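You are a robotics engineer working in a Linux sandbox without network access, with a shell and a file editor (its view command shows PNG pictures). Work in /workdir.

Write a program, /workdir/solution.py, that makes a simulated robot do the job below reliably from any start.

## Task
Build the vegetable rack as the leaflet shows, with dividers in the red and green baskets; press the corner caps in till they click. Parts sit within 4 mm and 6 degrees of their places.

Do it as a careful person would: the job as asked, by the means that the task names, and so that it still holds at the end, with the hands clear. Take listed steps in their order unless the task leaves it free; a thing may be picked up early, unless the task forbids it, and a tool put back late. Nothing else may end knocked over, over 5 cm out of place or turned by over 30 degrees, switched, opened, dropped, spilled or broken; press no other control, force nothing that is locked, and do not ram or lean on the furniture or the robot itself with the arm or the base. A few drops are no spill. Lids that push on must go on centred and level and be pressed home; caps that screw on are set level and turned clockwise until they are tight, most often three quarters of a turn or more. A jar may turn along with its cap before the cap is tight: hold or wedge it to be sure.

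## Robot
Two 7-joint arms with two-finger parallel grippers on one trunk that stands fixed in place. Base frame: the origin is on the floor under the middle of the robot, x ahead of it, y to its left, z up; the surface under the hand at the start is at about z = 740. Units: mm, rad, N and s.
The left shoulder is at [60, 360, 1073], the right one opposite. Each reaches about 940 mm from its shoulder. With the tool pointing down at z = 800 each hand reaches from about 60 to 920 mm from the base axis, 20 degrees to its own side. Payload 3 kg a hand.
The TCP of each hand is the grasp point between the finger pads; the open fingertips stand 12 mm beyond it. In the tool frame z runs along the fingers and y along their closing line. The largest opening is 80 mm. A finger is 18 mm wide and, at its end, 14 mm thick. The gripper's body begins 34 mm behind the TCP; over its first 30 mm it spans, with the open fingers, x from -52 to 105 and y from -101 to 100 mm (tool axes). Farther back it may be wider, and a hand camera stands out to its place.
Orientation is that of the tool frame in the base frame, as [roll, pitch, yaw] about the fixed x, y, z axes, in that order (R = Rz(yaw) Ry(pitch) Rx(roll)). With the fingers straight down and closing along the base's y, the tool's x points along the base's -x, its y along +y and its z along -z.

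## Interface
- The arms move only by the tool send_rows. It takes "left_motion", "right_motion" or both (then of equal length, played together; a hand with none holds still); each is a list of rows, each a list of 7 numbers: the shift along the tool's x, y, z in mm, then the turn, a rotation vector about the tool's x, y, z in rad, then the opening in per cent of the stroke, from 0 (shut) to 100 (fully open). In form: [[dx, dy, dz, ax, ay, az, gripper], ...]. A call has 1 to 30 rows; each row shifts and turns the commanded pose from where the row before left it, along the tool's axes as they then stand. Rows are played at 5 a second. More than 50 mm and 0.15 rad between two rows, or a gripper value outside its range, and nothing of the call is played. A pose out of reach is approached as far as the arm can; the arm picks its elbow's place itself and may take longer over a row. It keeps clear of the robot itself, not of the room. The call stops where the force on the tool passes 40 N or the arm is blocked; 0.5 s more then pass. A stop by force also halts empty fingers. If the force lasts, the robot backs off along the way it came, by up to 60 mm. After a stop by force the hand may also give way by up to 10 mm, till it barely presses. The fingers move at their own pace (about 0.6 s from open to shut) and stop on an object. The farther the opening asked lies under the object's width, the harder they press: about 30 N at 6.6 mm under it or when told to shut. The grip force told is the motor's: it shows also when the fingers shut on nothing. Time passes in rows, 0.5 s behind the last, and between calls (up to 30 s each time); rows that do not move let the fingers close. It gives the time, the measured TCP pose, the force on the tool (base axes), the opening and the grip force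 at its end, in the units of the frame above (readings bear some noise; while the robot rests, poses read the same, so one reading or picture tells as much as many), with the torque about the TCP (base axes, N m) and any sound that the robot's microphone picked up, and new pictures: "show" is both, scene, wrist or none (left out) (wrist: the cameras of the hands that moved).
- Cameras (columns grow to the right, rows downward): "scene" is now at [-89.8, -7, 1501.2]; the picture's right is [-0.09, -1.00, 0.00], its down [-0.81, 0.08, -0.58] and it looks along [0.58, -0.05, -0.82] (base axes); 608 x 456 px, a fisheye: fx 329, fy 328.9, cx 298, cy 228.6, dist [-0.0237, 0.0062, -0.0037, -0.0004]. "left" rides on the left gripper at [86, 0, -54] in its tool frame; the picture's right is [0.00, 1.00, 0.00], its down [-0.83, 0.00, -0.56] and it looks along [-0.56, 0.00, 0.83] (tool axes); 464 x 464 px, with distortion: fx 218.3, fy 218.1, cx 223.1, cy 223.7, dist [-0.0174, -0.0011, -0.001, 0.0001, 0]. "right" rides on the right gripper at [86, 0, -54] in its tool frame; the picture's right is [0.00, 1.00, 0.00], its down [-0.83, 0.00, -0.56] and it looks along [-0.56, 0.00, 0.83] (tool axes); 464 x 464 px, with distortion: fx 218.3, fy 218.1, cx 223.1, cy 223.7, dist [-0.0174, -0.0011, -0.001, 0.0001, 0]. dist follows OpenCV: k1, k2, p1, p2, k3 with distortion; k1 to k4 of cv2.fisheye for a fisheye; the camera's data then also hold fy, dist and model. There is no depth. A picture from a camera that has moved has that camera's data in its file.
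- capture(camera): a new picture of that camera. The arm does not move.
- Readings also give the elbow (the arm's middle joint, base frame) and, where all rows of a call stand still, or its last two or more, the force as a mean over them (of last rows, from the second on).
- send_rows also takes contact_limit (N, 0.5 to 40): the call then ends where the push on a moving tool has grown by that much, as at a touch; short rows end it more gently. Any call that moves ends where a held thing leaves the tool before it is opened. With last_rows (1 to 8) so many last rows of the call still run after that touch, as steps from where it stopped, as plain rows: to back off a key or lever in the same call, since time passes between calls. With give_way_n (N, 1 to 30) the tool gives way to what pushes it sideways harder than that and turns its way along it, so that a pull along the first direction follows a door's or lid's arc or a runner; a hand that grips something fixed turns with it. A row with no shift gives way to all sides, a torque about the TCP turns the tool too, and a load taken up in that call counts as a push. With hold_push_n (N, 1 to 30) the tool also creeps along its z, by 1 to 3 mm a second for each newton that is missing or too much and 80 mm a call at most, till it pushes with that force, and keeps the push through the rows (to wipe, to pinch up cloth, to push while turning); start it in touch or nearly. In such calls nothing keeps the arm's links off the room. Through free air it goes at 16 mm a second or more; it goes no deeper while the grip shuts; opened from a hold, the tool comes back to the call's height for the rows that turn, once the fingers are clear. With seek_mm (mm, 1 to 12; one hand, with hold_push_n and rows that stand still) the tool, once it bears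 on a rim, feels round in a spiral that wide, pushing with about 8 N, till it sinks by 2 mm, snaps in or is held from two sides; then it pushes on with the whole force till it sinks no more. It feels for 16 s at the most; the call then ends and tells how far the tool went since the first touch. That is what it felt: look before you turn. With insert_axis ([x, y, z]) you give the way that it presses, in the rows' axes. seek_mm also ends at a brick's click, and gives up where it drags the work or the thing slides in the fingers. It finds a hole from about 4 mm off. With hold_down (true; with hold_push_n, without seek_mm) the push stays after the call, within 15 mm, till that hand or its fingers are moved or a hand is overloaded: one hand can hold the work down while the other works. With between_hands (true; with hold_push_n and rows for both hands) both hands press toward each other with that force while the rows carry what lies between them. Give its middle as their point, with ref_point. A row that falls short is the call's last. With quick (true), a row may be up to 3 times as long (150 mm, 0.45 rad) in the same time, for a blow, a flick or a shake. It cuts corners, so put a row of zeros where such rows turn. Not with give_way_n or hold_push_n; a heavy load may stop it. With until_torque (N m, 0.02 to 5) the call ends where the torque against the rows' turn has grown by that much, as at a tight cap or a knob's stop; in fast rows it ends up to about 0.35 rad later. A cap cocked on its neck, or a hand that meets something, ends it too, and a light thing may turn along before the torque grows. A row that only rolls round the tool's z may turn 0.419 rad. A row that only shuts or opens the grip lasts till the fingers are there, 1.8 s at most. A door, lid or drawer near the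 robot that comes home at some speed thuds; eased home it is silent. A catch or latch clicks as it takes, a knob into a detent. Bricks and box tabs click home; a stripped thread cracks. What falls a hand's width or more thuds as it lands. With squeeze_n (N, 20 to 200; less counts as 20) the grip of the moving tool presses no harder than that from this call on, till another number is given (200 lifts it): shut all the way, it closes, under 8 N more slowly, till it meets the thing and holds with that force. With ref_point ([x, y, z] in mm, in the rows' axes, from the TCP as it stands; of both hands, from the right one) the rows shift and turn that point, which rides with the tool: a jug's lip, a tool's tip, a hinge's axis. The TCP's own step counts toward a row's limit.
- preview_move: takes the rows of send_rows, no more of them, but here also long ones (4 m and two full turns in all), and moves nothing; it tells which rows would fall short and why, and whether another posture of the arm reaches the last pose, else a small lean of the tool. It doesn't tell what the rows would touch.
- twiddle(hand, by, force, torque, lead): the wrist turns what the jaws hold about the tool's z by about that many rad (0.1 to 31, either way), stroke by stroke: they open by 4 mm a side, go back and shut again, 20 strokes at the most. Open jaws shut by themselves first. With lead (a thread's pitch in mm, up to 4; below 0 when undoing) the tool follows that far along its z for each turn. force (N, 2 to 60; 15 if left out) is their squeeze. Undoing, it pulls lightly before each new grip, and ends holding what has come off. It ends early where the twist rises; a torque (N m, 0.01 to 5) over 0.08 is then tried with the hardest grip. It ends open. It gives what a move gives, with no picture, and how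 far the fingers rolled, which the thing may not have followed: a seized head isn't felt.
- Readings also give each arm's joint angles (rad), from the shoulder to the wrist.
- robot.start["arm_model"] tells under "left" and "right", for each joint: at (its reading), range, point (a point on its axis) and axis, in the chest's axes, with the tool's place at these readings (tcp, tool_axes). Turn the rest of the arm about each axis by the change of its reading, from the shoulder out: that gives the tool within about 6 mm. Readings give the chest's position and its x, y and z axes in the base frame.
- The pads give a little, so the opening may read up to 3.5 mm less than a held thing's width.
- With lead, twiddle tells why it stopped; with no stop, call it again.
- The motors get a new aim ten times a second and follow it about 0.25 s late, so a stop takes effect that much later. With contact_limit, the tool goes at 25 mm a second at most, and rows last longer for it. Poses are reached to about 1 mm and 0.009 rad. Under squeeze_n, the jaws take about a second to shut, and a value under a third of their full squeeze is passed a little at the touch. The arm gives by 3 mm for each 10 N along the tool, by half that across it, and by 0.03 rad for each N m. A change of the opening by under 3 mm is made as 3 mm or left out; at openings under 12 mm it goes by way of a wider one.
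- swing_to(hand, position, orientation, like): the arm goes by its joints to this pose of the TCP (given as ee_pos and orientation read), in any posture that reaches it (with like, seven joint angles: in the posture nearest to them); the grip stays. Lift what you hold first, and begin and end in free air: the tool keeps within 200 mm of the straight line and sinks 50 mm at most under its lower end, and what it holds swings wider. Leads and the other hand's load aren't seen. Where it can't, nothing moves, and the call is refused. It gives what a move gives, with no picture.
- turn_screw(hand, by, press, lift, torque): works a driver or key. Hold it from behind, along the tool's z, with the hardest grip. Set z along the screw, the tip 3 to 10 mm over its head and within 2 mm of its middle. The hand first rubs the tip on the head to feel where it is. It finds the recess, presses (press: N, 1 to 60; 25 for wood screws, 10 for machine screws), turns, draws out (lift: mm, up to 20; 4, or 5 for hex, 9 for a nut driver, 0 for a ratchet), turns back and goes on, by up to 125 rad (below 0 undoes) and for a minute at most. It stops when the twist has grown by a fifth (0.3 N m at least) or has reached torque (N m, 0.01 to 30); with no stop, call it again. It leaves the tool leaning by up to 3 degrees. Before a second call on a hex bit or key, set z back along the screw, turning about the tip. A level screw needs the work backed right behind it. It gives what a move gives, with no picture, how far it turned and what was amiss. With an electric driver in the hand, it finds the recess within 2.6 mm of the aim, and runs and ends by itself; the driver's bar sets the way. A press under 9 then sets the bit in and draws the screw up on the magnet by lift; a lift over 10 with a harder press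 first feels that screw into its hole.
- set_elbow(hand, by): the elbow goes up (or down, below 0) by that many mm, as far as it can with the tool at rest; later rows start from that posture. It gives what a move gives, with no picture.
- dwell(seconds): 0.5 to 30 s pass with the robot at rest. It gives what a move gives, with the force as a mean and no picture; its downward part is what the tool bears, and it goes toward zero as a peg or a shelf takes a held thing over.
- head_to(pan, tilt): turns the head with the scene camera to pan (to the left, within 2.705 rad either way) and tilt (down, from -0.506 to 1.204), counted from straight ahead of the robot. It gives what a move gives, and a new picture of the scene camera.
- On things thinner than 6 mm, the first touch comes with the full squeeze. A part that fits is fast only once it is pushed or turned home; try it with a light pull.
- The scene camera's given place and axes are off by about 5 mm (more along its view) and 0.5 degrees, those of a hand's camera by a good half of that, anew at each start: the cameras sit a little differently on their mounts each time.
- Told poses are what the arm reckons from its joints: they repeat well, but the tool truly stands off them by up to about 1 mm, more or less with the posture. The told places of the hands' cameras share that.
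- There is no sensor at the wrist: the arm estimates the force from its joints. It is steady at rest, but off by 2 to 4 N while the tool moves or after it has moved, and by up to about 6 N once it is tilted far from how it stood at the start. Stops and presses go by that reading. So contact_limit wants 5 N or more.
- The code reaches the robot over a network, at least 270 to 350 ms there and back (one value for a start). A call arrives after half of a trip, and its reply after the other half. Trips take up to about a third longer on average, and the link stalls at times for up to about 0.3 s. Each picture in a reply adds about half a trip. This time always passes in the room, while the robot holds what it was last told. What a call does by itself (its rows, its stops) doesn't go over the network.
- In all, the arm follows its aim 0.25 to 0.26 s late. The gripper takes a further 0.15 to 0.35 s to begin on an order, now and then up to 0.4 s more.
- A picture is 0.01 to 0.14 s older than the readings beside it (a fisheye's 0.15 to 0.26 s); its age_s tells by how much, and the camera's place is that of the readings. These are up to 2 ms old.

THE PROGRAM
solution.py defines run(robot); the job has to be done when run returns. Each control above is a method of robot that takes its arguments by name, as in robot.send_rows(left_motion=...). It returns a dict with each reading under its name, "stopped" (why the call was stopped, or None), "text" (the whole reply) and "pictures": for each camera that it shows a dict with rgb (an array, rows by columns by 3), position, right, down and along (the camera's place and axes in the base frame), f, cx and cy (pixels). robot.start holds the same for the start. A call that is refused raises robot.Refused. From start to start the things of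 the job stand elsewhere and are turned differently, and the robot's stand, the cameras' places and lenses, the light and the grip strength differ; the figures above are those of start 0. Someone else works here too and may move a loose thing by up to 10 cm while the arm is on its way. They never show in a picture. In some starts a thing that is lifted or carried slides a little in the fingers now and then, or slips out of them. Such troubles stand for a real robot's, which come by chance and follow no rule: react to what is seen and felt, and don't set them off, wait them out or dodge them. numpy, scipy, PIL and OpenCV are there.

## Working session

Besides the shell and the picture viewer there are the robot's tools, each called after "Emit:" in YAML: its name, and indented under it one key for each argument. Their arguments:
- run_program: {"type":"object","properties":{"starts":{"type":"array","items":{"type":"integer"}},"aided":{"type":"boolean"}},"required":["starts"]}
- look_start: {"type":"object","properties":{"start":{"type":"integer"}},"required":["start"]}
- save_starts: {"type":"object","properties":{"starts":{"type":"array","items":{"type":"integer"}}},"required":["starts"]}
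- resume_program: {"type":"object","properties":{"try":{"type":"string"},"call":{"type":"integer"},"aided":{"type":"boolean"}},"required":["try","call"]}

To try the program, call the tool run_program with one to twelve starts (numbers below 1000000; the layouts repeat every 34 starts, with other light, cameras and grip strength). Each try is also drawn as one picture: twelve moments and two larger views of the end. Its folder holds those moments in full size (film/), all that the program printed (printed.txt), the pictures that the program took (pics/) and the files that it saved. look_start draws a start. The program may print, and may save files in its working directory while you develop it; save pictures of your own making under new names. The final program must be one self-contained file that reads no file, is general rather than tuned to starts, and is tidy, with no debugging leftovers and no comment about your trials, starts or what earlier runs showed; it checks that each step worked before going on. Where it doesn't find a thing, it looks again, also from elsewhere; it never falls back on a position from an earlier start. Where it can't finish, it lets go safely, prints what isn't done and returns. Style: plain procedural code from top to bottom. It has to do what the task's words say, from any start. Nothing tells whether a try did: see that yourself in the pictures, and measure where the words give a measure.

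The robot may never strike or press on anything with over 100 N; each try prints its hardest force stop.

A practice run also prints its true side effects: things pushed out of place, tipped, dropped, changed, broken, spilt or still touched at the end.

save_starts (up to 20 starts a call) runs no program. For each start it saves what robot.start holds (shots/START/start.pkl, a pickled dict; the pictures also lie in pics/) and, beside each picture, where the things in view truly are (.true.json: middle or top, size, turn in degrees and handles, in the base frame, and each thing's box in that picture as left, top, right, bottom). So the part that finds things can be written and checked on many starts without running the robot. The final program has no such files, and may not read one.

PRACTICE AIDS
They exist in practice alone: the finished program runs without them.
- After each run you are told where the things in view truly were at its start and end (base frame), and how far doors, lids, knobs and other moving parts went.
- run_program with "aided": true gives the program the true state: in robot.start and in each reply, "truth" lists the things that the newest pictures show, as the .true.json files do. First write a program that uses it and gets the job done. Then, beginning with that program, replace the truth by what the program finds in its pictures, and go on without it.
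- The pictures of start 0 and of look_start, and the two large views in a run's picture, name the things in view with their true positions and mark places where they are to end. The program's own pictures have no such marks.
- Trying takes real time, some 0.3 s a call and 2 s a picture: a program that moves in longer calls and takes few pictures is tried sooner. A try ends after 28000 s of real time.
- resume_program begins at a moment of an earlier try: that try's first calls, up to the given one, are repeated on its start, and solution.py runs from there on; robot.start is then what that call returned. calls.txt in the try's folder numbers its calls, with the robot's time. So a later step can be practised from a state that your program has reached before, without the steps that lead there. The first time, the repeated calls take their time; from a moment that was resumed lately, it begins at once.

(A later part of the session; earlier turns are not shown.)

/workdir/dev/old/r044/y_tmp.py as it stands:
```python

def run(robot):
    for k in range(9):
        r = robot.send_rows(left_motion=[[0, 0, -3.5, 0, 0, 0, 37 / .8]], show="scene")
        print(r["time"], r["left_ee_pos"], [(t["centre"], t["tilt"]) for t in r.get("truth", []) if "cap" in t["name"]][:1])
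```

```bash
cd /workdir/dev && grep -n "def unhidden" -A22 b_vision.py; grep -n "def settle" -A22 *.py | grep -v "^t[0-9]\|^lib" | head -60; grep -n "def screens" -A14 d_survey.py b_vision.py c_arms.py; grep -n "def fit(" -A50 b_vision.py
```

```text
118:def unhidden(view, points, others):
119-    """Which points lie in the picture and are hidden neither by the hand nor by the other parts."""
120-    shown = sample(view["clear"], project(view, points)) > 0.99
121-    if len(others) and shown.any():
122-        eye = view["camera"][:3, 3]
123-        middles = np.array([other["pose"][:3, 3] for other in others]) - eye
124-        radii = np.array([SHAPES[other["kind"]]["radius"] for other in others]) + 3
125-        close = (middles ** 2).sum(1)[:, None] - (middles @ unit(points - eye).T) ** 2 < radii[:, None] ** 2
126-        for n in np.flatnonzero((close & shown).any(1)):
127-            test = close[n] & shown
128-            shown[test] = ~hidden(view, points[test], others[n]["kind"], others[n]["pose"], 3.0)
129-    return shown
130-
131-
132-def colour_step(view, kind, inner, outer):
133-    """How much each pair of pixels looks like the inside and the outside of this kind of part."""
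134-    channel, mask, _ = layers(view, kind)
135-    step = np.clip(sample(channel, inner) - sample(channel, outer), -0.5, 1)
136-    return np.minimum(step, step * sample(mask, inner))
137-
138-
139-def any_step(view, kind, inner, outer):
140-    return np.tanh(np.linalg.norm(sample(view["log"], inner) - sample(view["log"], outer), axis=-1) / 0.3)
b_vision.py:325:def settle(views, kind, guess, reach, others):
b_vision.py-326-    """Fit a part that may have shifted and turned on a level surface."""
b_vision.py-327-    spins = kind in ("post", "cap") and abs(guess[2, 2]) > 0.99
b_vision.py-328-    turn = 1e-3 if spins else min(reach, 6) / SHAPES[kind]["radius"]
b_vision.py-329-    return rated(views, kind, *fit(views, kind, guess, [reach, reach, 1.5, 0.01, 0.01, turn], others), others)
b_vision.py-330-
b_vision.py-331-
b_vision.py-332-def polish(views, kind, T, others):
b_vision.py-333-    """Fit all six freedoms from a rough guess, in ever finer steps."""
b_vision.py-334-    lever = np.repeat([1, SHAPES[kind]["radius"] / 1.5], 3)
b_vision.py-335-    chance = np.random.default_rng(0)
b_vision.py-336-    for slack in (5, 4, 4, 3, 3, 2, 2):
b_vision.py-337-        moves = chance.normal(size=(250, 6)) * np.linspace(0, slack, 250)[:, None]
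b_vision.py-338-        poses = varied(T, moves / lever, np.eye(3))
b_vision.py-339-        T = poses[shape_scores(views, kind, poses, colour_step, slack, others, 3).argmax()]
b_vision.py-340-    for _ in range(2):
b_vision.py-341-        T, agreement = refine(views, kind, T, 2 / lever, others, np.eye(3))
b_vision.py-342-    return rated(views, kind, T, agreement, others)
b_vision.py-343-
b_vision.py-344-
b_vision.py-345-def blanked(view, parts):
b_vision.py-346-    """The view with these parts blanked out."""
b_vision.py-347-    clear = view["clear"].copy()
d_survey.py:22:def screens(cell, part=None):
d_survey.py-23-    """What may hide a part from view: the other parts and the board's edge."""
d_survey.py-24-    return all_but(cell, part) + [cell["board"]]
d_survey.py-25-
d_survey.py-26-
d_survey.py-27-def underside(kind, T):
d_survey.py-28-    return apply(T, SHAPES[kind]["cloud"])[:, 2].min()
d_survey.py-29-
d_survey.py-30-
d_survey.py-31-def around(centre, reach):
d_survey.py-32-    return centre[0] - reach, centre[0] + reach, centre[1] - reach, centre[1] + reach
d_survey.py-33-
d_survey.py-34-
d_survey.py-35-def is_propped(cell, kind, T):
d_survey.py-36-    """Whether a part at T would touch another part or a holder."""
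210:def fit(views, kind, guess, freedom, others=(), axes=np.eye(3)):
211-    """The best pose near the guess, and its quality. Freedom: how far off it may be along and about the axes."""
212-    freedom = np.array(freedom, float)
213-    lever = np.repeat([1, SHAPES[kind]["radius"]], 3)
214-    cloud = apply(guess, SHAPES[kind]["cloud"][::5])
215-    views = sorted(views, key=lambda view: -unhidden(view, cloud, others).sum())[:4]
216-
217-    def merit(result):
218-        move = np.array([result[0][:3, 3] - guess[:3, 3], turn_of(result[0] @ inverse(guess))]) @ axes
219-        return result[1] - 0.03 * np.log1p(np.sum((4 * move.ravel() / freedom) ** 2))
220-
221-    best = refine(views, kind, guess, freedom / 4, others, axes)
222-    for evidence, step, slack in ((colour_step, 2.5, 2.0), (any_step, 1.5, 1.0)):
223-        moves = grid(*[span(reach, step) if reach > 2.5 else [0] for reach in freedom * lever])
224-        poses = varied(best[0], moves / lever, axes)
225-        stride = 3 if len(poses) > 3000 or kind in BASKETS else 1
226-        scores = shape_scores(views, kind, poses, evidence, slack, others, stride)
227-        for _ in range(min(4, len(poses))):
228-            top = scores.argmax()
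229-            best = max(best, refine(views, kind, poses[top], freedom / 4, others, axes), key=merit)
230-            scores[abs(moves - moves[top]).max(1) < 3] = -1
231-    return best
232-
233-
234-def calibrate(views, fits):
235-    """From one basket's apparent pose in several views: the camera's true mount, and the basket's pose."""
236-    corners = grid((-100, 100), (-60, 60), (-BASKET_HEIGHT, 0))
237-    level = pose([*fits[0][:2, 3], RED_RIM], heading(fits[0]) * Z)
238-    doubt = np.array([3, 3, 3, 0.006, 0.006, 0.006, 10, 10, 0.1, 0.0003, 0.0003, 0.1])
239-
240-    def misfit(change):
241-        mount, basket = pose(*change[:6].reshape(2, 3)), level @ pose(*change[6:].reshape(2, 3))
242-        errors = [project(dict(view, camera=view["camera"] @ mount), apply(basket, corners))
243-                  - project(view, apply(T, corners)) for view, T in zip(views, fits)]
244-        return np.append(errors, change / doubt)
245-
246-    change = least_squares(misfit, np.zeros(12), x_scale=doubt).x
247-    return pose(*change[:6].reshape(2, 3)), level @ pose(*change[6:].reshape(2, 3))
248-
249-
250-# ---------------------------------------------------------------- finding parts
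251-
252-def turned_round(T, period, step):
253-    return [pose(turn=yaw * Z) @ T for yaw in np.arange(0, period - 1e-6, step)]
254-
255-
256-SPINS = turned_round(np.eye(4), 2 * np.pi, np.pi / 12)
257-HALF_TURNS = turned_round(np.eye(4), 2 * np.pi, np.pi)
258-
259-# The ways in which each kind can rest on a level surface, and points well inside its body.
260-RESTS = dict.fromkeys(BASKETS, [turned_round(pose(BASKET_HEIGHT * Z), np.pi, np.pi / 60)])
```

```bash
cd /workdir/dev && cat d_survey.py | sed -n 1,400p
```

```text
# ---------------------------------------------------------------- knowing where the parts are

SURE = 0.55
LIKELY = 0.4
CLEAR_MATCH = dict(dict.fromkeys(BASKETS, 0.58), divider=0.7, post=0.63, cap=0.68)


def parts_of(cell, kind):
    return [part for part in cell["parts"] if part["kind"] == kind]


def loose(cell, kind):
    return [part for part in parts_of(cell, kind) if not part["fitted"]]


def all_but(cell, part):
    return [other for other in cell["parts"] if other is not part]


def screens(cell, part=None):
    """What may hide a part from view: the other parts and the board's edge."""
    return all_but(cell, part) + [cell["board"]]


def underside(kind, T):
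    return apply(T, SHAPES[kind]["cloud"])[:, 2].min()


def around(centre, reach):
    return centre[0] - reach, centre[0] + reach, centre[1] - reach, centre[1] + reach


def is_propped(cell, kind, T):
    """Whether a part at T would touch another part or a holder."""
    heights = relief(dict(cell, fixtures=cell["fixtures"] * (cell["fixtures"] < HOLDER_TOP + 3)))
    return rise_needed(padded(heights, 5), carried(T[None], SHAPES[kind]["cloud"]))[0] > 0


def by_board(cell, T):
    """Whether T lies over the board or right next to it, where the table is sure to be."""
    low, high = SHAPES["board"]["boxes"][0, :, :2] + cell["board"]["pose"][:2, 3]
    return bool(np.all((low - 25 < T[:2, 3]) & (T[:2, 3] < high + 25)))


def plausible(cell, views, kind, T):
    """Whether a further part could lie at T: on the table or against something on it, neither sunk nor afloat."""
    in_backdrop = cell["fixtures"][map_cells(T[:3, 3])] > TABLE + 100
    if in_backdrop or not is_new(cell, kind, T) or kind in BASKETS and T[2, 2] < 0:
        return False
    if underside(kind, T) > BOARD + 4:
        return is_propped(cell, kind, T)
    rim = np.array([[*T[:2, 3], TABLE] + (SHAPES[kind]["radius"] + 12) * spin[:3, 0] for spin in SPINS])
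    wood = np.concatenate([sample(layers(view, "wood")[1], project(view, rim))[unhidden(view, rim, cell["parts"])]
                           for view in views])
    return underside(kind, T) > TABLE - 4 and np.maximum(wood, by_board(cell, T)).sum() > 0.3 * len(wood) + 2


def is_new(cell, kind, T):
    return all(distance(T, part["pose"]) > 15 for part in parts_of(cell, kind))


def missing(cell, kind):
    return KIT[kind] - len(parts_of(cell, kind))


def find(cell, views, kind, area, levels):
    """Add the parts of this kind that the views clearly show upright. Returns spots worth a closer look."""
    leads = []
    for T, quality in detect(views, kind, area, levels, screens(cell), missing(cell, kind) + 1, cell["doubt"]):
        log("FIND", kind, round(quality, 2), T[:3, 3], T[2, 2].round(2), plausible(cell, views, kind, T))
        if missing(cell, kind) and quality > LIKELY and plausible(cell, views, kind, T):
            if quality > CLEAR_MATCH[kind] and T[2, 2] > 0.98:
                cell["parts"].append(dict(kind=kind, pose=T, fitted=False, searched=False))
            else:
                leads.append(T[:3, 3])
    return leads


def views_round(cell, centre, height=170):
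    """Pictures of a spot from three sides, each from where the hand can come lowest."""
    hand = "left" if centre[1] > 0 else "right"
    bearing, maps, views = np.arctan2(*(centre - shoulder(hand))[1::-1]), obstacles(cell), []
    for side in (-1.0, 0.0, 1.0):
        poses = np.array([pose(centre, (bearing + side + yaw) * Z) @ hanging([-back, 0, height])
                          for back, yaw in grid((45, 100), (0, -0.3, 0.3))])
        rises = np.maximum(rise_to_clear(maps, hand, poses), 0) // 25
        views.append(look_from(cell, hand, poses[rises.argmin()], centre))
    return views


def best_match(cell, views, kind, spot, reach, guesses=()):
    """The best match for a further part of this kind within reach of the spot."""
    top, others = max(rims(cell)), screens(cell)
    levels = {BOARD} if kind in BASKETS else {TABLE, BOARD, min(rims(cell)) - BASKET_FLOOR, top - BASKET_FLOOR,
                                              dict(divider=HOLDER_TOP, post=top - 18, cap=top - 12)[kind]}
    rest = [blanked(view, parts_of(cell, kind)) for view in views]
    matches = detect(rest, kind, around(spot, reach), list(levels), others, 2, cell["doubt"])
    matches += [settle(rest, kind, T, 4, others) for T in guesses if T[2, 2] > 0.98]
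    tumbled = marked_down(detect_tumbled(rest, kind, around(spot, reach), top + 130, others, guesses), cell["doubt"])
    matches += [(T, quality - 0.1 * (not is_propped(cell, kind, T))) for T, quality in tumbled]
    log("NOTE search", kind, spot, [(round(q, 2), M[:3, 3], M[2, 2].round(2), plausible(cell, views, kind, M)) for M, q in sorted(matches, key=quality_of)[::-1][:3]])
    return max([(None, 0)] + [match for match in matches if plausible(cell, views, kind, match[0])], key=quality_of)


def search(cell, kind, leads):
    """Find a missing part, looking first round the leads and then all over the table.

    A cap that doesn't turn up is left until the other caps are in, when the board is emptier.
    """
    x, y = parts_of(cell, "red")[0]["pose"][:2, 3]
    spots = sorted(grid((x - 190, x + 20), (y + 290, y, y - 290)),
                   key=lambda spot: np.linalg.norm(spot - [*leads, (x, y)][0][:2]))
    heights, best = padded(relief(cell), 15), (None, 0.5)
    for spot in [*leads, *spots]:
        spot = np.array([*spot[:2], np.clip(heights[map_cells(spot)] - 70, BOARD, max(rims(cell)))])
        T, quality = best_match(cell, views_round(cell, spot), kind, spot, 165)
        if quality > 0.45 and (kind == "cap" or np.linalg.norm(T[:3, 3] - 20 * Z - spot) > 50):
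            views = views_round(cell, T[:3, 3] - 20 * Z, 110 if kind == "cap" else 170)
            closer = best_match(cell, views, kind, T[:3, 3], 50, [T])
            T, quality = max(closer, (T, (quality + closer[1]) / 2 - 0.03), key=quality_of)
        best = max(best, (T, quality), key=quality_of)
        if quality > CLEAR_MATCH[kind]:
            break
    if best[0] is not None:
        log("NOTE found", kind, round(best[1], 2), best[0][:3, 3], best[0][2, 2].round(2), check(kind, best[0]))
        cell["parts"].append(dict(kind=kind, pose=best[0], fitted=False, searched=True))
    elif kind != "cap" or not loose(cell, kind):
        raise Failure(f"a {NAMES[kind]} can't be found")


def shift_rack(cell, basket, T):
    """Note that this basket of the rack, and so all of the rack, stands at T."""
    turn = (heading(T) - heading(basket["pose"]) + np.pi / 2) % np.pi - np.pi / 2
    change = pose([*T[:2, 3], 0], turn * Z) @ pose(-basket["pose"][:3, 3] * [1, 1, 0])
    for part in cell["parts"]:
        if part["fitted"]:
            part["pose"] = change @ part["pose"]


def find_rack(cell):
    """Look again where the rack stands, by its top basket."""
    top = max((part for part in cell["parts"] if part["fitted"] and part["kind"] in BASKETS),
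              key=lambda part: part["pose"][2, 3])
    centre, kind = top["pose"][:3, 3], top["kind"]
    views, others = views_round(cell, centre - 30 * Z), all_but(cell, top)
    matches = [settle(views, kind, top["pose"], 6, others)]
    if matches[0][1] < CLEAR_MATCH[kind] + 0.1:
        matches += detect(views, kind, around(centre, 130), [centre[2] - RESTS[kind][0][0][2, 3]], others, 1)
    T, quality = max(matches, key=quality_of)
    log("NOTE rack", round(quality, 2), T[:3, 3] - centre, check(kind, T))
    if quality < LIKELY:
        raise Failure("the rack doesn't stand as it should")
    shift_rack(cell, top, T)


def find_baskets(cell):
    """Rough places of the baskets, from the head's camera."""
    for pan, tilt in ((0.0, 0.9), (0.15, 0.75), (-0.15, 1.05)):
        cell["reading"] = cell["robot"].head_to(pan=pan, tilt=tilt)
        scene = make_view(cell["reading"]["pictures"]["scene"])
        matches = [detect([scene], kind, (300, 950, -600, 600), [BOARD], (), 1) for kind in BASKETS]
        if matches[0]:
            cell["fixtures"] = backdrop(scene, matches[0][0][0][:3, 3])
            return [dict(kind=kind, pose=T, fitted=kind == "red", searched=False)
                    for kind, match in zip(BASKETS, matches) for T, _ in match]
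    raise Failure("the red basket can't be found")


def refitted(view, match, guesses):
    """The red basket's best match in the view; its lattice lets a fit from a poor guess settle a hole or two off."""
    return max([match, *(fit([view], "red", T, [15, 15, 6, 0.015, 0.015, 0.04]) for T in guesses)], key=quality_of)


def calibrate_hand(cell, hand, red):
    """Look at the red basket from three sides to learn how this hand's camera sits. Returns the views."""
    side, views, matches = SIDES[hand], [], []
    for offset, yaw in (([-70, 50 * side, 210], 0), ([0, 0, 80], 0), ([0, 15 * side, 95], -side * np.pi / 2)):
        centre = red["pose"][:3, 3]
        view = look_from(cell, hand, hanging(centre + offset, yaw), centre)
        match = refitted(view, (None, -1), [red["pose"]])
        if match[1] < 0.8:
            match = refitted(view, match, [T for T, _ in detect([view], "red", around(centre, 130), [BOARD], (), 2)])
        log("CAL", hand, round(match[1], 2), match[0][:3, 3])
        if match[1] < LIKELY:
            raise Hitch("the red basket isn't where it seemed to be")
        red["pose"] = match[0]
        views.append(view)
        matches.append(match)
    fits = [refitted(view, match, [T for T, quality in matches if quality > match[1] + 0.05])[0]
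            for view, match in zip(views, matches)]
    mount, T = calibrate(views, fits)
    views = [dict(view, camera=view["camera"] @ mount) for view in views]
    agreement = min(refine([view], "red", T, [0.3] * 3 + [0.002] * 3, (), np.eye(3))[1] for view in views)
    log("CAL agree", hand, round(agreement, 2), mount[:3, 3], turn_of(mount) * 1000)
    if agreement < SURE:
        raise Hitch("the pictures of the red basket don't agree")
    cell["mounts"][hand], red["pose"] = cell["mounts"][hand] @ mount, T
    return views


def note_holders(cell):
    """Map the holders: one under each standing post and divider, and a cap's ring beyond each outer post."""
    middle = parts_of(cell, "red")[0]["pose"][1, 3]
    holders = [dict(part) for part in parts_of(cell, "post") + parts_of(cell, "divider")
               if abs(part["pose"][2, 2]) > 0.98]
    for x, y in [holder["pose"][:2, 3] for holder in holders if abs(holder["pose"][1, 3] - middle) > 180]:
        holders.append(dict(kind="cap", pose=pose([x, y + np.sign(y - middle) * CAP_RING_OFFSET, BOARD + 12])))
    for holder in holders:
        holder["pose"] = pose(holder["pose"][:3, 3], heading(holder["pose"]) * Z)
        add_to_map(cell["fixtures"], apply(holder["pose"], HOLDERS[holder["kind"]]))
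    cell["holders"] = holders


def survey(cell):
    """Find the kit's parts and their holders. As nothing has been handled yet, fallen parts are doubted."""
    for hand in SIDES:
        park(cell, hand)
    cell["parts"], cell["doubt"] = find_baskets(cell), 0.15
    red, views = cell["parts"][0], []
    for hand, side in SIDES.items():
        views += calibrate_hand(cell, hand, red)
        for back, out, up, lean in ((200, 130, 210, 0.3), (200, 330, 210, 0.3), (110, 300, 230, 0.1)):
            spot = red["pose"][:3, 3] + [-back, out * side, up]
            views.append(look_from(cell, hand, hanging(spot, 0, lean), spot - 270 * Z))
    x, y = red["pose"][:2, 3]
    areas = dict.fromkeys(list(KIT)[1:], (200, x + 150, y - 480, y + 480))
    areas.update({basket["kind"]: around(basket["pose"][:3, 3], 30) for basket in cell["parts"][1:]})
    cell["parts"], cell["board"] = [red], dict(kind="board", pose=pose([x, y, BOARD]))
    leads = {kind: find(cell, views, kind, area, [BOARD, TABLE] if kind == "cap" else [BOARD])
             for kind, area in areas.items()}
    for kind, spots in leads.items():
        for _ in range(missing(cell, kind)):
            search(cell, kind, [spot for spot in spots if is_new(cell, kind, pose(spot))])
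    note_holders(cell)
    cell["doubt"] = 0
```

```bash
cd /workdir/dev && cat y_tmp.py; echo ------; cat y_drop.py; echo ------; cat bd.sh mk.sh; ls /workdir; ls /workdir/tries 2>/dev/null | tail -15
```

```text
# ======== development only: own drops ========
import random as _random
_DROP = dict(rng=None, todo=[], n={})
_KINDS = ["post","post","cap"]
_insert = insert
def insert(cell, plan):
    D, kind = _DROP, plan["part"]["kind"]
    if D["rng"] is None:
        D["rng"] = _random.Random(str(cell["robot"].start["left_ee_pos"]) + str(cell["robot"].start["pictures"]["scene"]["f"]))
        D["todo"] = [(k, D["rng"].randrange(KIT[k])) for k in _KINDS]
    n = D["n"].get(kind, 0); D["n"][kind] = n + 1
    if (kind, n) in D["todo"] and plan["seat"]["base"]["kind"]:
        hand = plan["hand"]
        rows = rows_through(carrying_way(cell, plan, tool_pose(cell, hand), tool_over(plan, 0)), 0)
        k = D["rng"].randrange(1, max(2, int(0.9 * len(rows))))
        if D["rng"].random() < 0.3: k = D["rng"].randrange(3, 6)
        rows = rows[:k + 1]
        for row in rows[-3:]: row[6] = (plan["how"]["opening"] + 8) / 0.8
        cell["opening"][hand] = plan["how"]["opening"] + 8
        play(cell, hand, rows)
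        log("NOTE own drop", kind, n, k, tool_pose(cell, hand)[:3, 3])
        set_jaws(cell, hand, 0)
        if not holds(cell, plan): raise Hitch("own drop")
    return _insert(cell, plan)
------


# ======== development only: own drops ========
import random as _random
_DROP = dict(rng=None, todo=[], n={})
_KINDS = KINDS_HERE
_insert = insert
def insert(cell, plan):
    D, kind = _DROP, plan["part"]["kind"]
    if D["rng"] is None:
        D["rng"] = _random.Random(str(cell["robot"].start["left_ee_pos"]) + str(cell["robot"].start["pictures"]["scene"]["f"]))
        D["todo"] = [(k, D["rng"].randrange(KIT[k])) for k in _KINDS]
    n = D["n"].get(kind, 0); D["n"][kind] = n + 1
    if (kind, n) in D["todo"] and plan["seat"]["base"]["kind"]:
        hand = plan["hand"]
        rows = rows_through(carrying_way(cell, plan, tool_pose(cell, hand), tool_over(plan, 0)), 0)
        k = D["rng"].randrange(1, max(2, int(0.9 * len(rows))))
        if D["rng"].random() < 0.3: k = D["rng"].randrange(3, 6)
        rows = rows[:k + 1]
        for row in rows[-3:]: row[6] = (plan["how"]["opening"] + 8) / 0.8
        cell["opening"][hand] = plan["how"]["opening"] + 8
        play(cell, hand, rows)
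        log("NOTE own drop", kind, n, k, tool_pose(cell, hand)[:3, 3])
        set_jaws(cell, hand, 0)
        if not holds(cell, plan): raise Hitch("own drop")
    return _insert(cell, plan)
------
#!/bin/bash
cd /workdir/dev; sed "s/KINDS_HERE/$1/" y_drop.py > y_tmp.py; ./mk.sh a_shapes.py b_vision.py c_arms.py d_survey.py e_plan.py f_job.py y_tmp.py z_debug.py
#!/bin/bash
cd /workdir/dev; cat "$@" > ../solution.py; python3 -m py_compile ../solution.py && echo built
__pycache__
dev
pics
runs
shots
solution.py
start0
v
```

```bash
cd /workdir/dev && cat y_res.py; echo -----; cat y_seek.py | head -60; echo -----; cat z_debug.py; ls /workdir/runs | tail -12; ls /workdir/runs/060* | head -30
```

```text
# ======== development only: resume at the caps ========
_CASES = {"025_start158": ((338, -123), [((353, 175), (463, 22))], (256, -112)),
          "025_start162": ((497, 85), [((367, -450), (579, -179)), ((282, 29), (463, 27))], (250, 185))}
_tool_over, _lift = tool_over, lift
_SHORT = [False]
def tool_over(plan, height): return _tool_over(plan, 4 if height == -9 and _SHORT[0] else height)
def lift(cell, hand, by, step=45.0, **o):
    if _SHORT[0] and o.get("contact_limit") == 18: _SHORT[0] = False; return False
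    return _lift(cell, hand, by, step, **o)
def run(robot):
    import pickle
    name = min(_CASES, key=lambda k: min(np.hypot(*np.subtract(robot.start[h + "_ee_pos"][:2], _CASES[k][0])) for h in SIDES))
    spot, done, lost = _CASES[name]
    S = pickle.load(open(f"/workdir/runs/{name}/survey.pkl", "rb"))
    _pickle.dump(S, open("survey.pkl", "wb"))
    cell = dict(S, robot=robot, reading=robot.start, clicks=0, busy=None, waiting=None, allowance=0, fixtures=S["fixtures"].astype(np.float32),
                opening=dict.fromkeys(SIDES, 80), failed={hand: [] for hand in SIDES})
    for kind, carrier in STEPS[:6]:
        for p, s in zip(loose(cell, kind), seats_on(parts_of(cell, carrier)[0], kind)): p["pose"] = seat_pose(s); p["fitted"] = True
    seats = seats_on(parts_of(cell, "green")[0], "cap")
    near = lambda xy: min(loose(cell, "cap"), key=lambda p: np.hypot(*(p["pose"][:2, 3] - xy)))
    for a, b in done:
        p, s = near(a), min(seats, key=lambda s: np.hypot(*(seat_pose(s)[:2, 3] - b)))
        p["pose"], p["fitted"], s["filled"] = seat_pose(s), True, True
    find_again(cell, near(lost), np.array([*spot, 760.0]))
    while seats := [s for s in seats if not s["filled"]]:
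        _SHORT[0] = len(seats) == 1
        persist(fit_one, cell, "cap", seats, False)
    print("done", cell["clicks"])
    for hand in SIDES: park(cell, hand)
-----


# ======== development only: spoilt aim ========
_take_aim = take_aim
_rng = np.random.default_rng(1)
def take_aim(cell, plan):
    plan["held"] = plan.pop("true_held", plan["held"])
    _take_aim(cell, plan)
    if "err" not in plan:
        a = _rng.uniform(0, 6.3); plan["err"] = 4.8 * np.array([np.cos(a), np.sin(a), 0]); log("NOTE spoil", plan["err"])
    tool = tool_pose(cell, plan["hand"])
    plan["true_held"] = plan["held"]
    plan["held"] = inverse(tool) @ shifted(tool @ plan["held"], plan["err"])
-----


# ======== development only ========
import pickle as _pickle, time as _time
_LOG = open('log.txt', 'w'); _REC = []
def log(*a): print(*a, file=_LOG, flush=True)
np.set_printoptions(precision=2, suppress=True, linewidth=200)
_TRUTH = [None]
def check(kind, T):
    things = [t for t in _TRUTH[0] or [] if kind in t['name']]
    if not things: return ''
    c = apply(T, [0, 0, -25 if kind in BASKETS else 1.5 if kind == 'cap' else 0])
    t = min(things, key=lambda t: np.linalg.norm(c - t['centre']))
    return f"| err {c - t['centre']} tilt {np.degrees(np.arccos(min(1, abs(T[2, 2])))):.0f}/{t['tilt']}"
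class _Spy:
    def __init__(s, robot): s.r = robot; s.start = robot.start; s.Refused = robot.Refused; s.n = 0; s.last = robot.start
    def __getattr__(s, name):
        def call(**k):
            r = getattr(s.r, name)(**k); s.n += 1
            h = 'left' if 'left_motion' in k else 'right' if 'right_motion' in k else k.get('hand')
            extra = [l[:160] for l in r['text'].split('\n') if not l.startswith(('left_', 'right_', 'time', 'chest', 'head', 'truth', 'left joints', 'right joints', 'pictures'))]
            if 'left_ee_pos' in r: s.last = r
            if name == 'send_rows':
                log(s.n, h[0], len(k[h + '_motion']), k.get('contact_limit', ''), 't', r['time'], r[h + '_ee_pos'], r[h + '_orientation'], 'F', r[h + '_ft_force'], 'w', r[h + '_gripper_width'], 'q', np.array(r[h + '_joint angles']), *extra)
            elif name != 'preview_move': log(s.n, name, k.get('camera', ''), *extra[:2])
            if r.get('pictures'): _TRUTH[0] = r.get('truth')
            for c in r.get('pictures', {}):
                _REC.append(dict(tag='', n=s.n, cam=c, truth=r.get('truth'), **{a: b for a, b in s.last.items() if a.startswith(('left_', 'right_'))}))
                _pickle.dump(_REC, open('rec.pkl', 'wb'))
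            return r
        return call
_run = run
def run(robot):
    t = _time.time()
    try: _run(_Spy(robot))
    finally: log('cpu', _time.process_time(), 'real', _time.time() - t)
058_start459
059_start443
060_start460
060_start461
060_start462
060_start463
060_start464
060_start465
060_start466
060_start467
060_start468
060_start469
/workdir/runs/060_start460:
calls.txt
film
film.png
log.txt
pics
printed.txt
rec.pkl
solution.py
survey.pkl

/workdir/runs/060_start461:
calls.txt
film
film.png
log.txt
pics
printed.txt
rec.pkl
solution.py
survey.pkl

/workdir/runs/060_start462:
calls.txt
film
film.png
log.txt
pics
printed.txt
rec.pkl
```

```bash
cd /workdir/runs && grep -n "NOTE\|HITCH\|^PRE \|^PLAN" 060_start463/log.txt | sed -n '/own drop cap/,$p' | grep -v "NOTE search\|NOTE rack" | cut -c1-220 | head -60; echo; grep -n "NOTE\|HITCH\|^PRE \|^PLAN" 060_start460/log.txt | sed -n '/own drop cap/,$p' | cut -c1-220 | head -24
```

```text
(no output)
```

```bash
cd /workdir/runs && grep -n "NOTE\|HITCH" 060_start463/log.txt | grep -v "NOTE search\|NOTE rack" | cut -c1-200 | head -50; echo; grep -n "NOTE\|HITCH\|^PRE cap" 060_start460/log.txt | grep -v "NOTE search\|NOTE rack" | cut -c1-200 | head -24
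```

```text
126:HITCH the left arm stopped: stopped in row 11 (left hand): the held thing left the tool; the commanded pose is now the measured one
151:NOTE found cap 0.71 [510.63 -74.81 766.91] -1.0 | err [ 153.63 -268.81   12.41] tilt 0/0
179:HITCH the right arm stopped: stopped in row 7 (right hand): the held thing left the tool; the commanded pose is now the measured one
196:NOTE found post 0.9 [ 565.84 -255.94  762.88] 0.0 | err [-0.16  0.06 -0.12] tilt 90/90
236:NOTE own drop post 4 8 [ 577.7 -195.3 1001.3]
238:HITCH own drop
262:NOTE found post 0.87 [ 530.3  -201.46  799.88] 1.0 | err [-0.7   0.54 -0.12] tilt 0/0
304:NOTE own drop post 6 3 [496.  120.5 923.6]
306:HITCH own drop
325:NOTE found post 0.8 [484.26 135.38 800.08] 1.0 | err [-0.74  0.38  0.08] tilt 0/0
351:HITCH the right arm stopped: stopped in row 4 (right hand): the held thing left the tool; the commanded pose is now the measured one
368:NOTE found post 0.83 [ 415.   -295.06  799.99] 1.0 | err [-1.   -0.06 -0.01] tilt 0/0
475:NOTE sweep right [-100.    0.    0.] [510.63 -74.81 780.41] [ 0.46  0.   -0.89]
503:NOTE found cap 0.71 [497.84 -73.85 757.53] 0.96 | err [ 141.21 -268.03    5.97] tilt 16/0
507:NOTE sweep right [30.  0.  0.] [453.16 -80.85 756.69] [ 0.31  0.   -0.95]
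534:NOTE found cap 0.83 [528.4  -75.35 766.73] -1.0 | err [ 171.4  -269.35   12.23] tilt 0/0
538:NOTE sweep right [-17.32 -10.     0.  ] [525.4  -70.15 780.23] [ 0.46  0.   -0.89]
564:NOTE found cap 0.81 [528.47 -75.41 766.74] -1.0 | err [ 171.47 -269.41   12.24] tilt 0/0
568:NOTE sweep right [-17.32 -10.     0.  ] [525.47 -70.22 780.24] [ 0.46  0.   -0.89]
594:NOTE found cap 0.83 [528.26 -75.59 766.74] -1.0 | err [ 171.26 -269.59   12.24] tilt 0/0
598:NOTE sweep right [-17.32 -10.     0.  ] [525.26 -70.39 780.24] [ 0.46  0.   -0.89]
624:NOTE found cap 0.82 [526.67 -74.9  766.85] -1.0 | err [ 169.67 -268.9    12.35] tilt 0/0
628:NOTE sweep right [-48.3  -12.94   0.  ] [525.12 -69.1  780.35] [ 0.46  0.   -0.89]
655:NOTE found cap 0.82 [529.31 -73.85 766.76] -1.0 | err [ 172.31 -267.85   12.26] tilt 0/0
659:NOTE sweep right [  -0. -100.    0.] [523.31 -73.85 780.26] [ 0.46  0.   -0.89]
687:NOTE found cap 0.82 [529.34 -74.04 766.64] -1.0 | err [ 172.34 -268.04   12.14] tilt 0/0
691:NOTE sweep right [  -0. -100.    0.] [523.34 -74.04 780.14] [ 0.46  0.   -0.89]
719:NOTE found cap 0.83 [529.44 -73.88 766.71] -1.0 | err [ 172.44 -267.88   12.21] tilt 0/0
723:NOTE sweep right [  -0. -100.    0.] [523.44 -73.88 780.21] [ 0.46  0.   -0.89]
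751:NOTE found cap 0.83 [529.3  -74.   766.56] -1.0 | err [ 172.3  -268.     12.06] tilt 0/0
755:NOTE sweep right [  -0. -100.    0.] [523.3  -74.   780.06] [ 0.46  0.   -0.89]
783:NOTE found cap 0.82 [529.42 -73.89 766.71] -1.0 | err [ 172.42 -267.89   12.21] tilt 0/0
787:NOTE sweep right [  -0. -100.    0.] [523.42 -73.89 780.21] [ 0.46  0.   -0.89]
815:NOTE found cap 0.81 [529.2  -74.   766.75] -1.0 | err [ 172.2  -268.     12.25] tilt 0/0
819:NOTE sweep right [  -0. -100.    0.] [523.2  -74.   780.25] [ 0.46  0.   -0.89]
847:NOTE found cap 0.82 [529.14 -74.02 766.55] -1.0 | err [ 172.14 -268.02   12.05] tilt 0/0
851:NOTE sweep right [  -0. -100.    0.] [523.14 -74.02 780.05] [ 0.46  0.   -0.89]
879:NOTE found cap 0.82 [529.34 -74.04 766.59] -1.0 | err [ 172.34 -268.04   12.09] tilt 0/0
883:NOTE sweep right [  -0. -100.    0.] [523.34 -74.04 780.09] [ 0.46  0.   -0.89]
911:NOTE found cap 0.83 [529.43 -74.04 766.79] -1.0 | err [ 172.43 -268.04   12.29] tilt 0/0
915:NOTE sweep right [  -0. -100.    0.] [523.43 -74.04 780.29] [ 0.46  0.   -0.89]
943:NOTE found cap 0.82 [529.42 -74.01 766.58] -1.0 | err [ 172.42 -268.01   12.08] tilt 0/0
947:NOTE sweep right [  -0. -100.    0.] [523.42 -74.01 780.08] [ 0.46  0.   -0.89]
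975:NOTE found cap 0.83 [529.39 -73.96 766.75] -1.0 | err [ 172.39 -267.96   12.25] tilt 0/0
979:NOTE sweep right [-48.3  -12.94   0.  ] [527.83 -68.16 780.25] [ 0.46  0.   -0.89]
1006:NOTE found cap 0.83 [528.91 -73.85 766.7 ] -1.0 | err [ 171.91 -267.85   12.2 ] tilt 0/0
1010:NOTE sweep right [  0. 100.   0.] [522.91 -73.85 780.2 ] [ 0.46  0.   -0.89]
1042:NOTE found cap 0.82 [528.99 -73.6  766.9 ] -1.0 | err [ 171.99 -267.6    12.4 ] tilt 0/0
1046:NOTE sweep right [  0. 100.   0.] [522.99 -73.6  780.4 ] [ 0.46  0.   -0.89]
1077:NOTE found cap 0.81 [529.06 -73.83 766.74] -1.0 | err [ 172.06 -267.83   12.24] tilt 0/0

117:PRE cap 0.68 [ 0.21 -0.3  -0.02] | err [0.22 0.13 0.52] tilt 0/0
153:NOTE own drop post 2 6 [ 479.6 -152.2 1001.3]
155:HITCH own drop
179:NOTE found post 0.86 [ 462.91 -172.8   763.09] -0.0 | err [-0.09 -0.8   0.09] tilt 90/90
256:NOTE own drop post 5 1 [316.5 119.8 887.9]
258:HITCH own drop
277:NOTE found post 0.83 [315.6  120.22 800.18] 1.0 | err [0.6  0.22 0.18] tilt 0/0
406:PRE cap 0.88 [-0.11  0.07 -0.06] | err [ 0.97 -0.63  0.44] tilt 0/0
426:PRE cap 0.75 [ 0.32 -0.65 -0.04] | err [-122.78 -480.96 -267.1 ] tilt 0/0
430:HITCH the right arm stopped: stopped in row 7 (right hand): the held thing left the tool; the commanded pose is now the measured one
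454:NOTE found cap 0.81 [ 360.44 -390.84  763.43] 1.0 | err [-102.56 -464.84 -267.07] tilt 0/0
458:PRE cap 0.79 [-0.27 -0.46 -0.06] | err [-102.83 -465.3  -267.13] tilt 0/0
462:HITCH the right arm stopped: stopped in row 15 (right hand): the held thing left the tool; the commanded pose is now the measured one
486:NOTE found cap 0.85 [ 423.94 -298.    766.78] -1.0 | err [ -39.06 -372.   -266.72] tilt 0/0
492:PRE cap 0.84 [-0.01 -0.27  0.04] | err [ -39.07 -372.27 -266.67] tilt 0/0
500:PRE cap 0.65 [ 3.34  7.69 -0.95] | err [ 39.35 -94.74 146.88] tilt 90/0
504:HITCH the right arm stopped: stopped in row 1 (left hand): the held thing left the tool; the commanded pose is now the measured one
529:NOTE found cap 0.75 [509.86 -18.38 999.13] -1.0 | err [ 46.86 -92.38 -34.37] tilt 0/0
536:PRE cap 0.0 [0. 0. 0.] | err [ 46.86 -92.38 -34.37] tilt 0/0
537:HITCH the cap wasn't seen where it had been
561:NOTE found cap 0.73 [509.9  -18.77 998.98] -1.0 | err [ 46.9  -92.77 -34.52] tilt 0/0
568:PRE cap 0.0 [0. 0. 0.] | err [ 46.9  -92.77 -34.52] tilt 0/0
569:HITCH the cap wasn't seen where it had been
593:NOTE found cap 0.74 [509.99 -18.35 999.19] -1.0 | err [ 46.99 -92.35 -34.31] tilt 0/0
```

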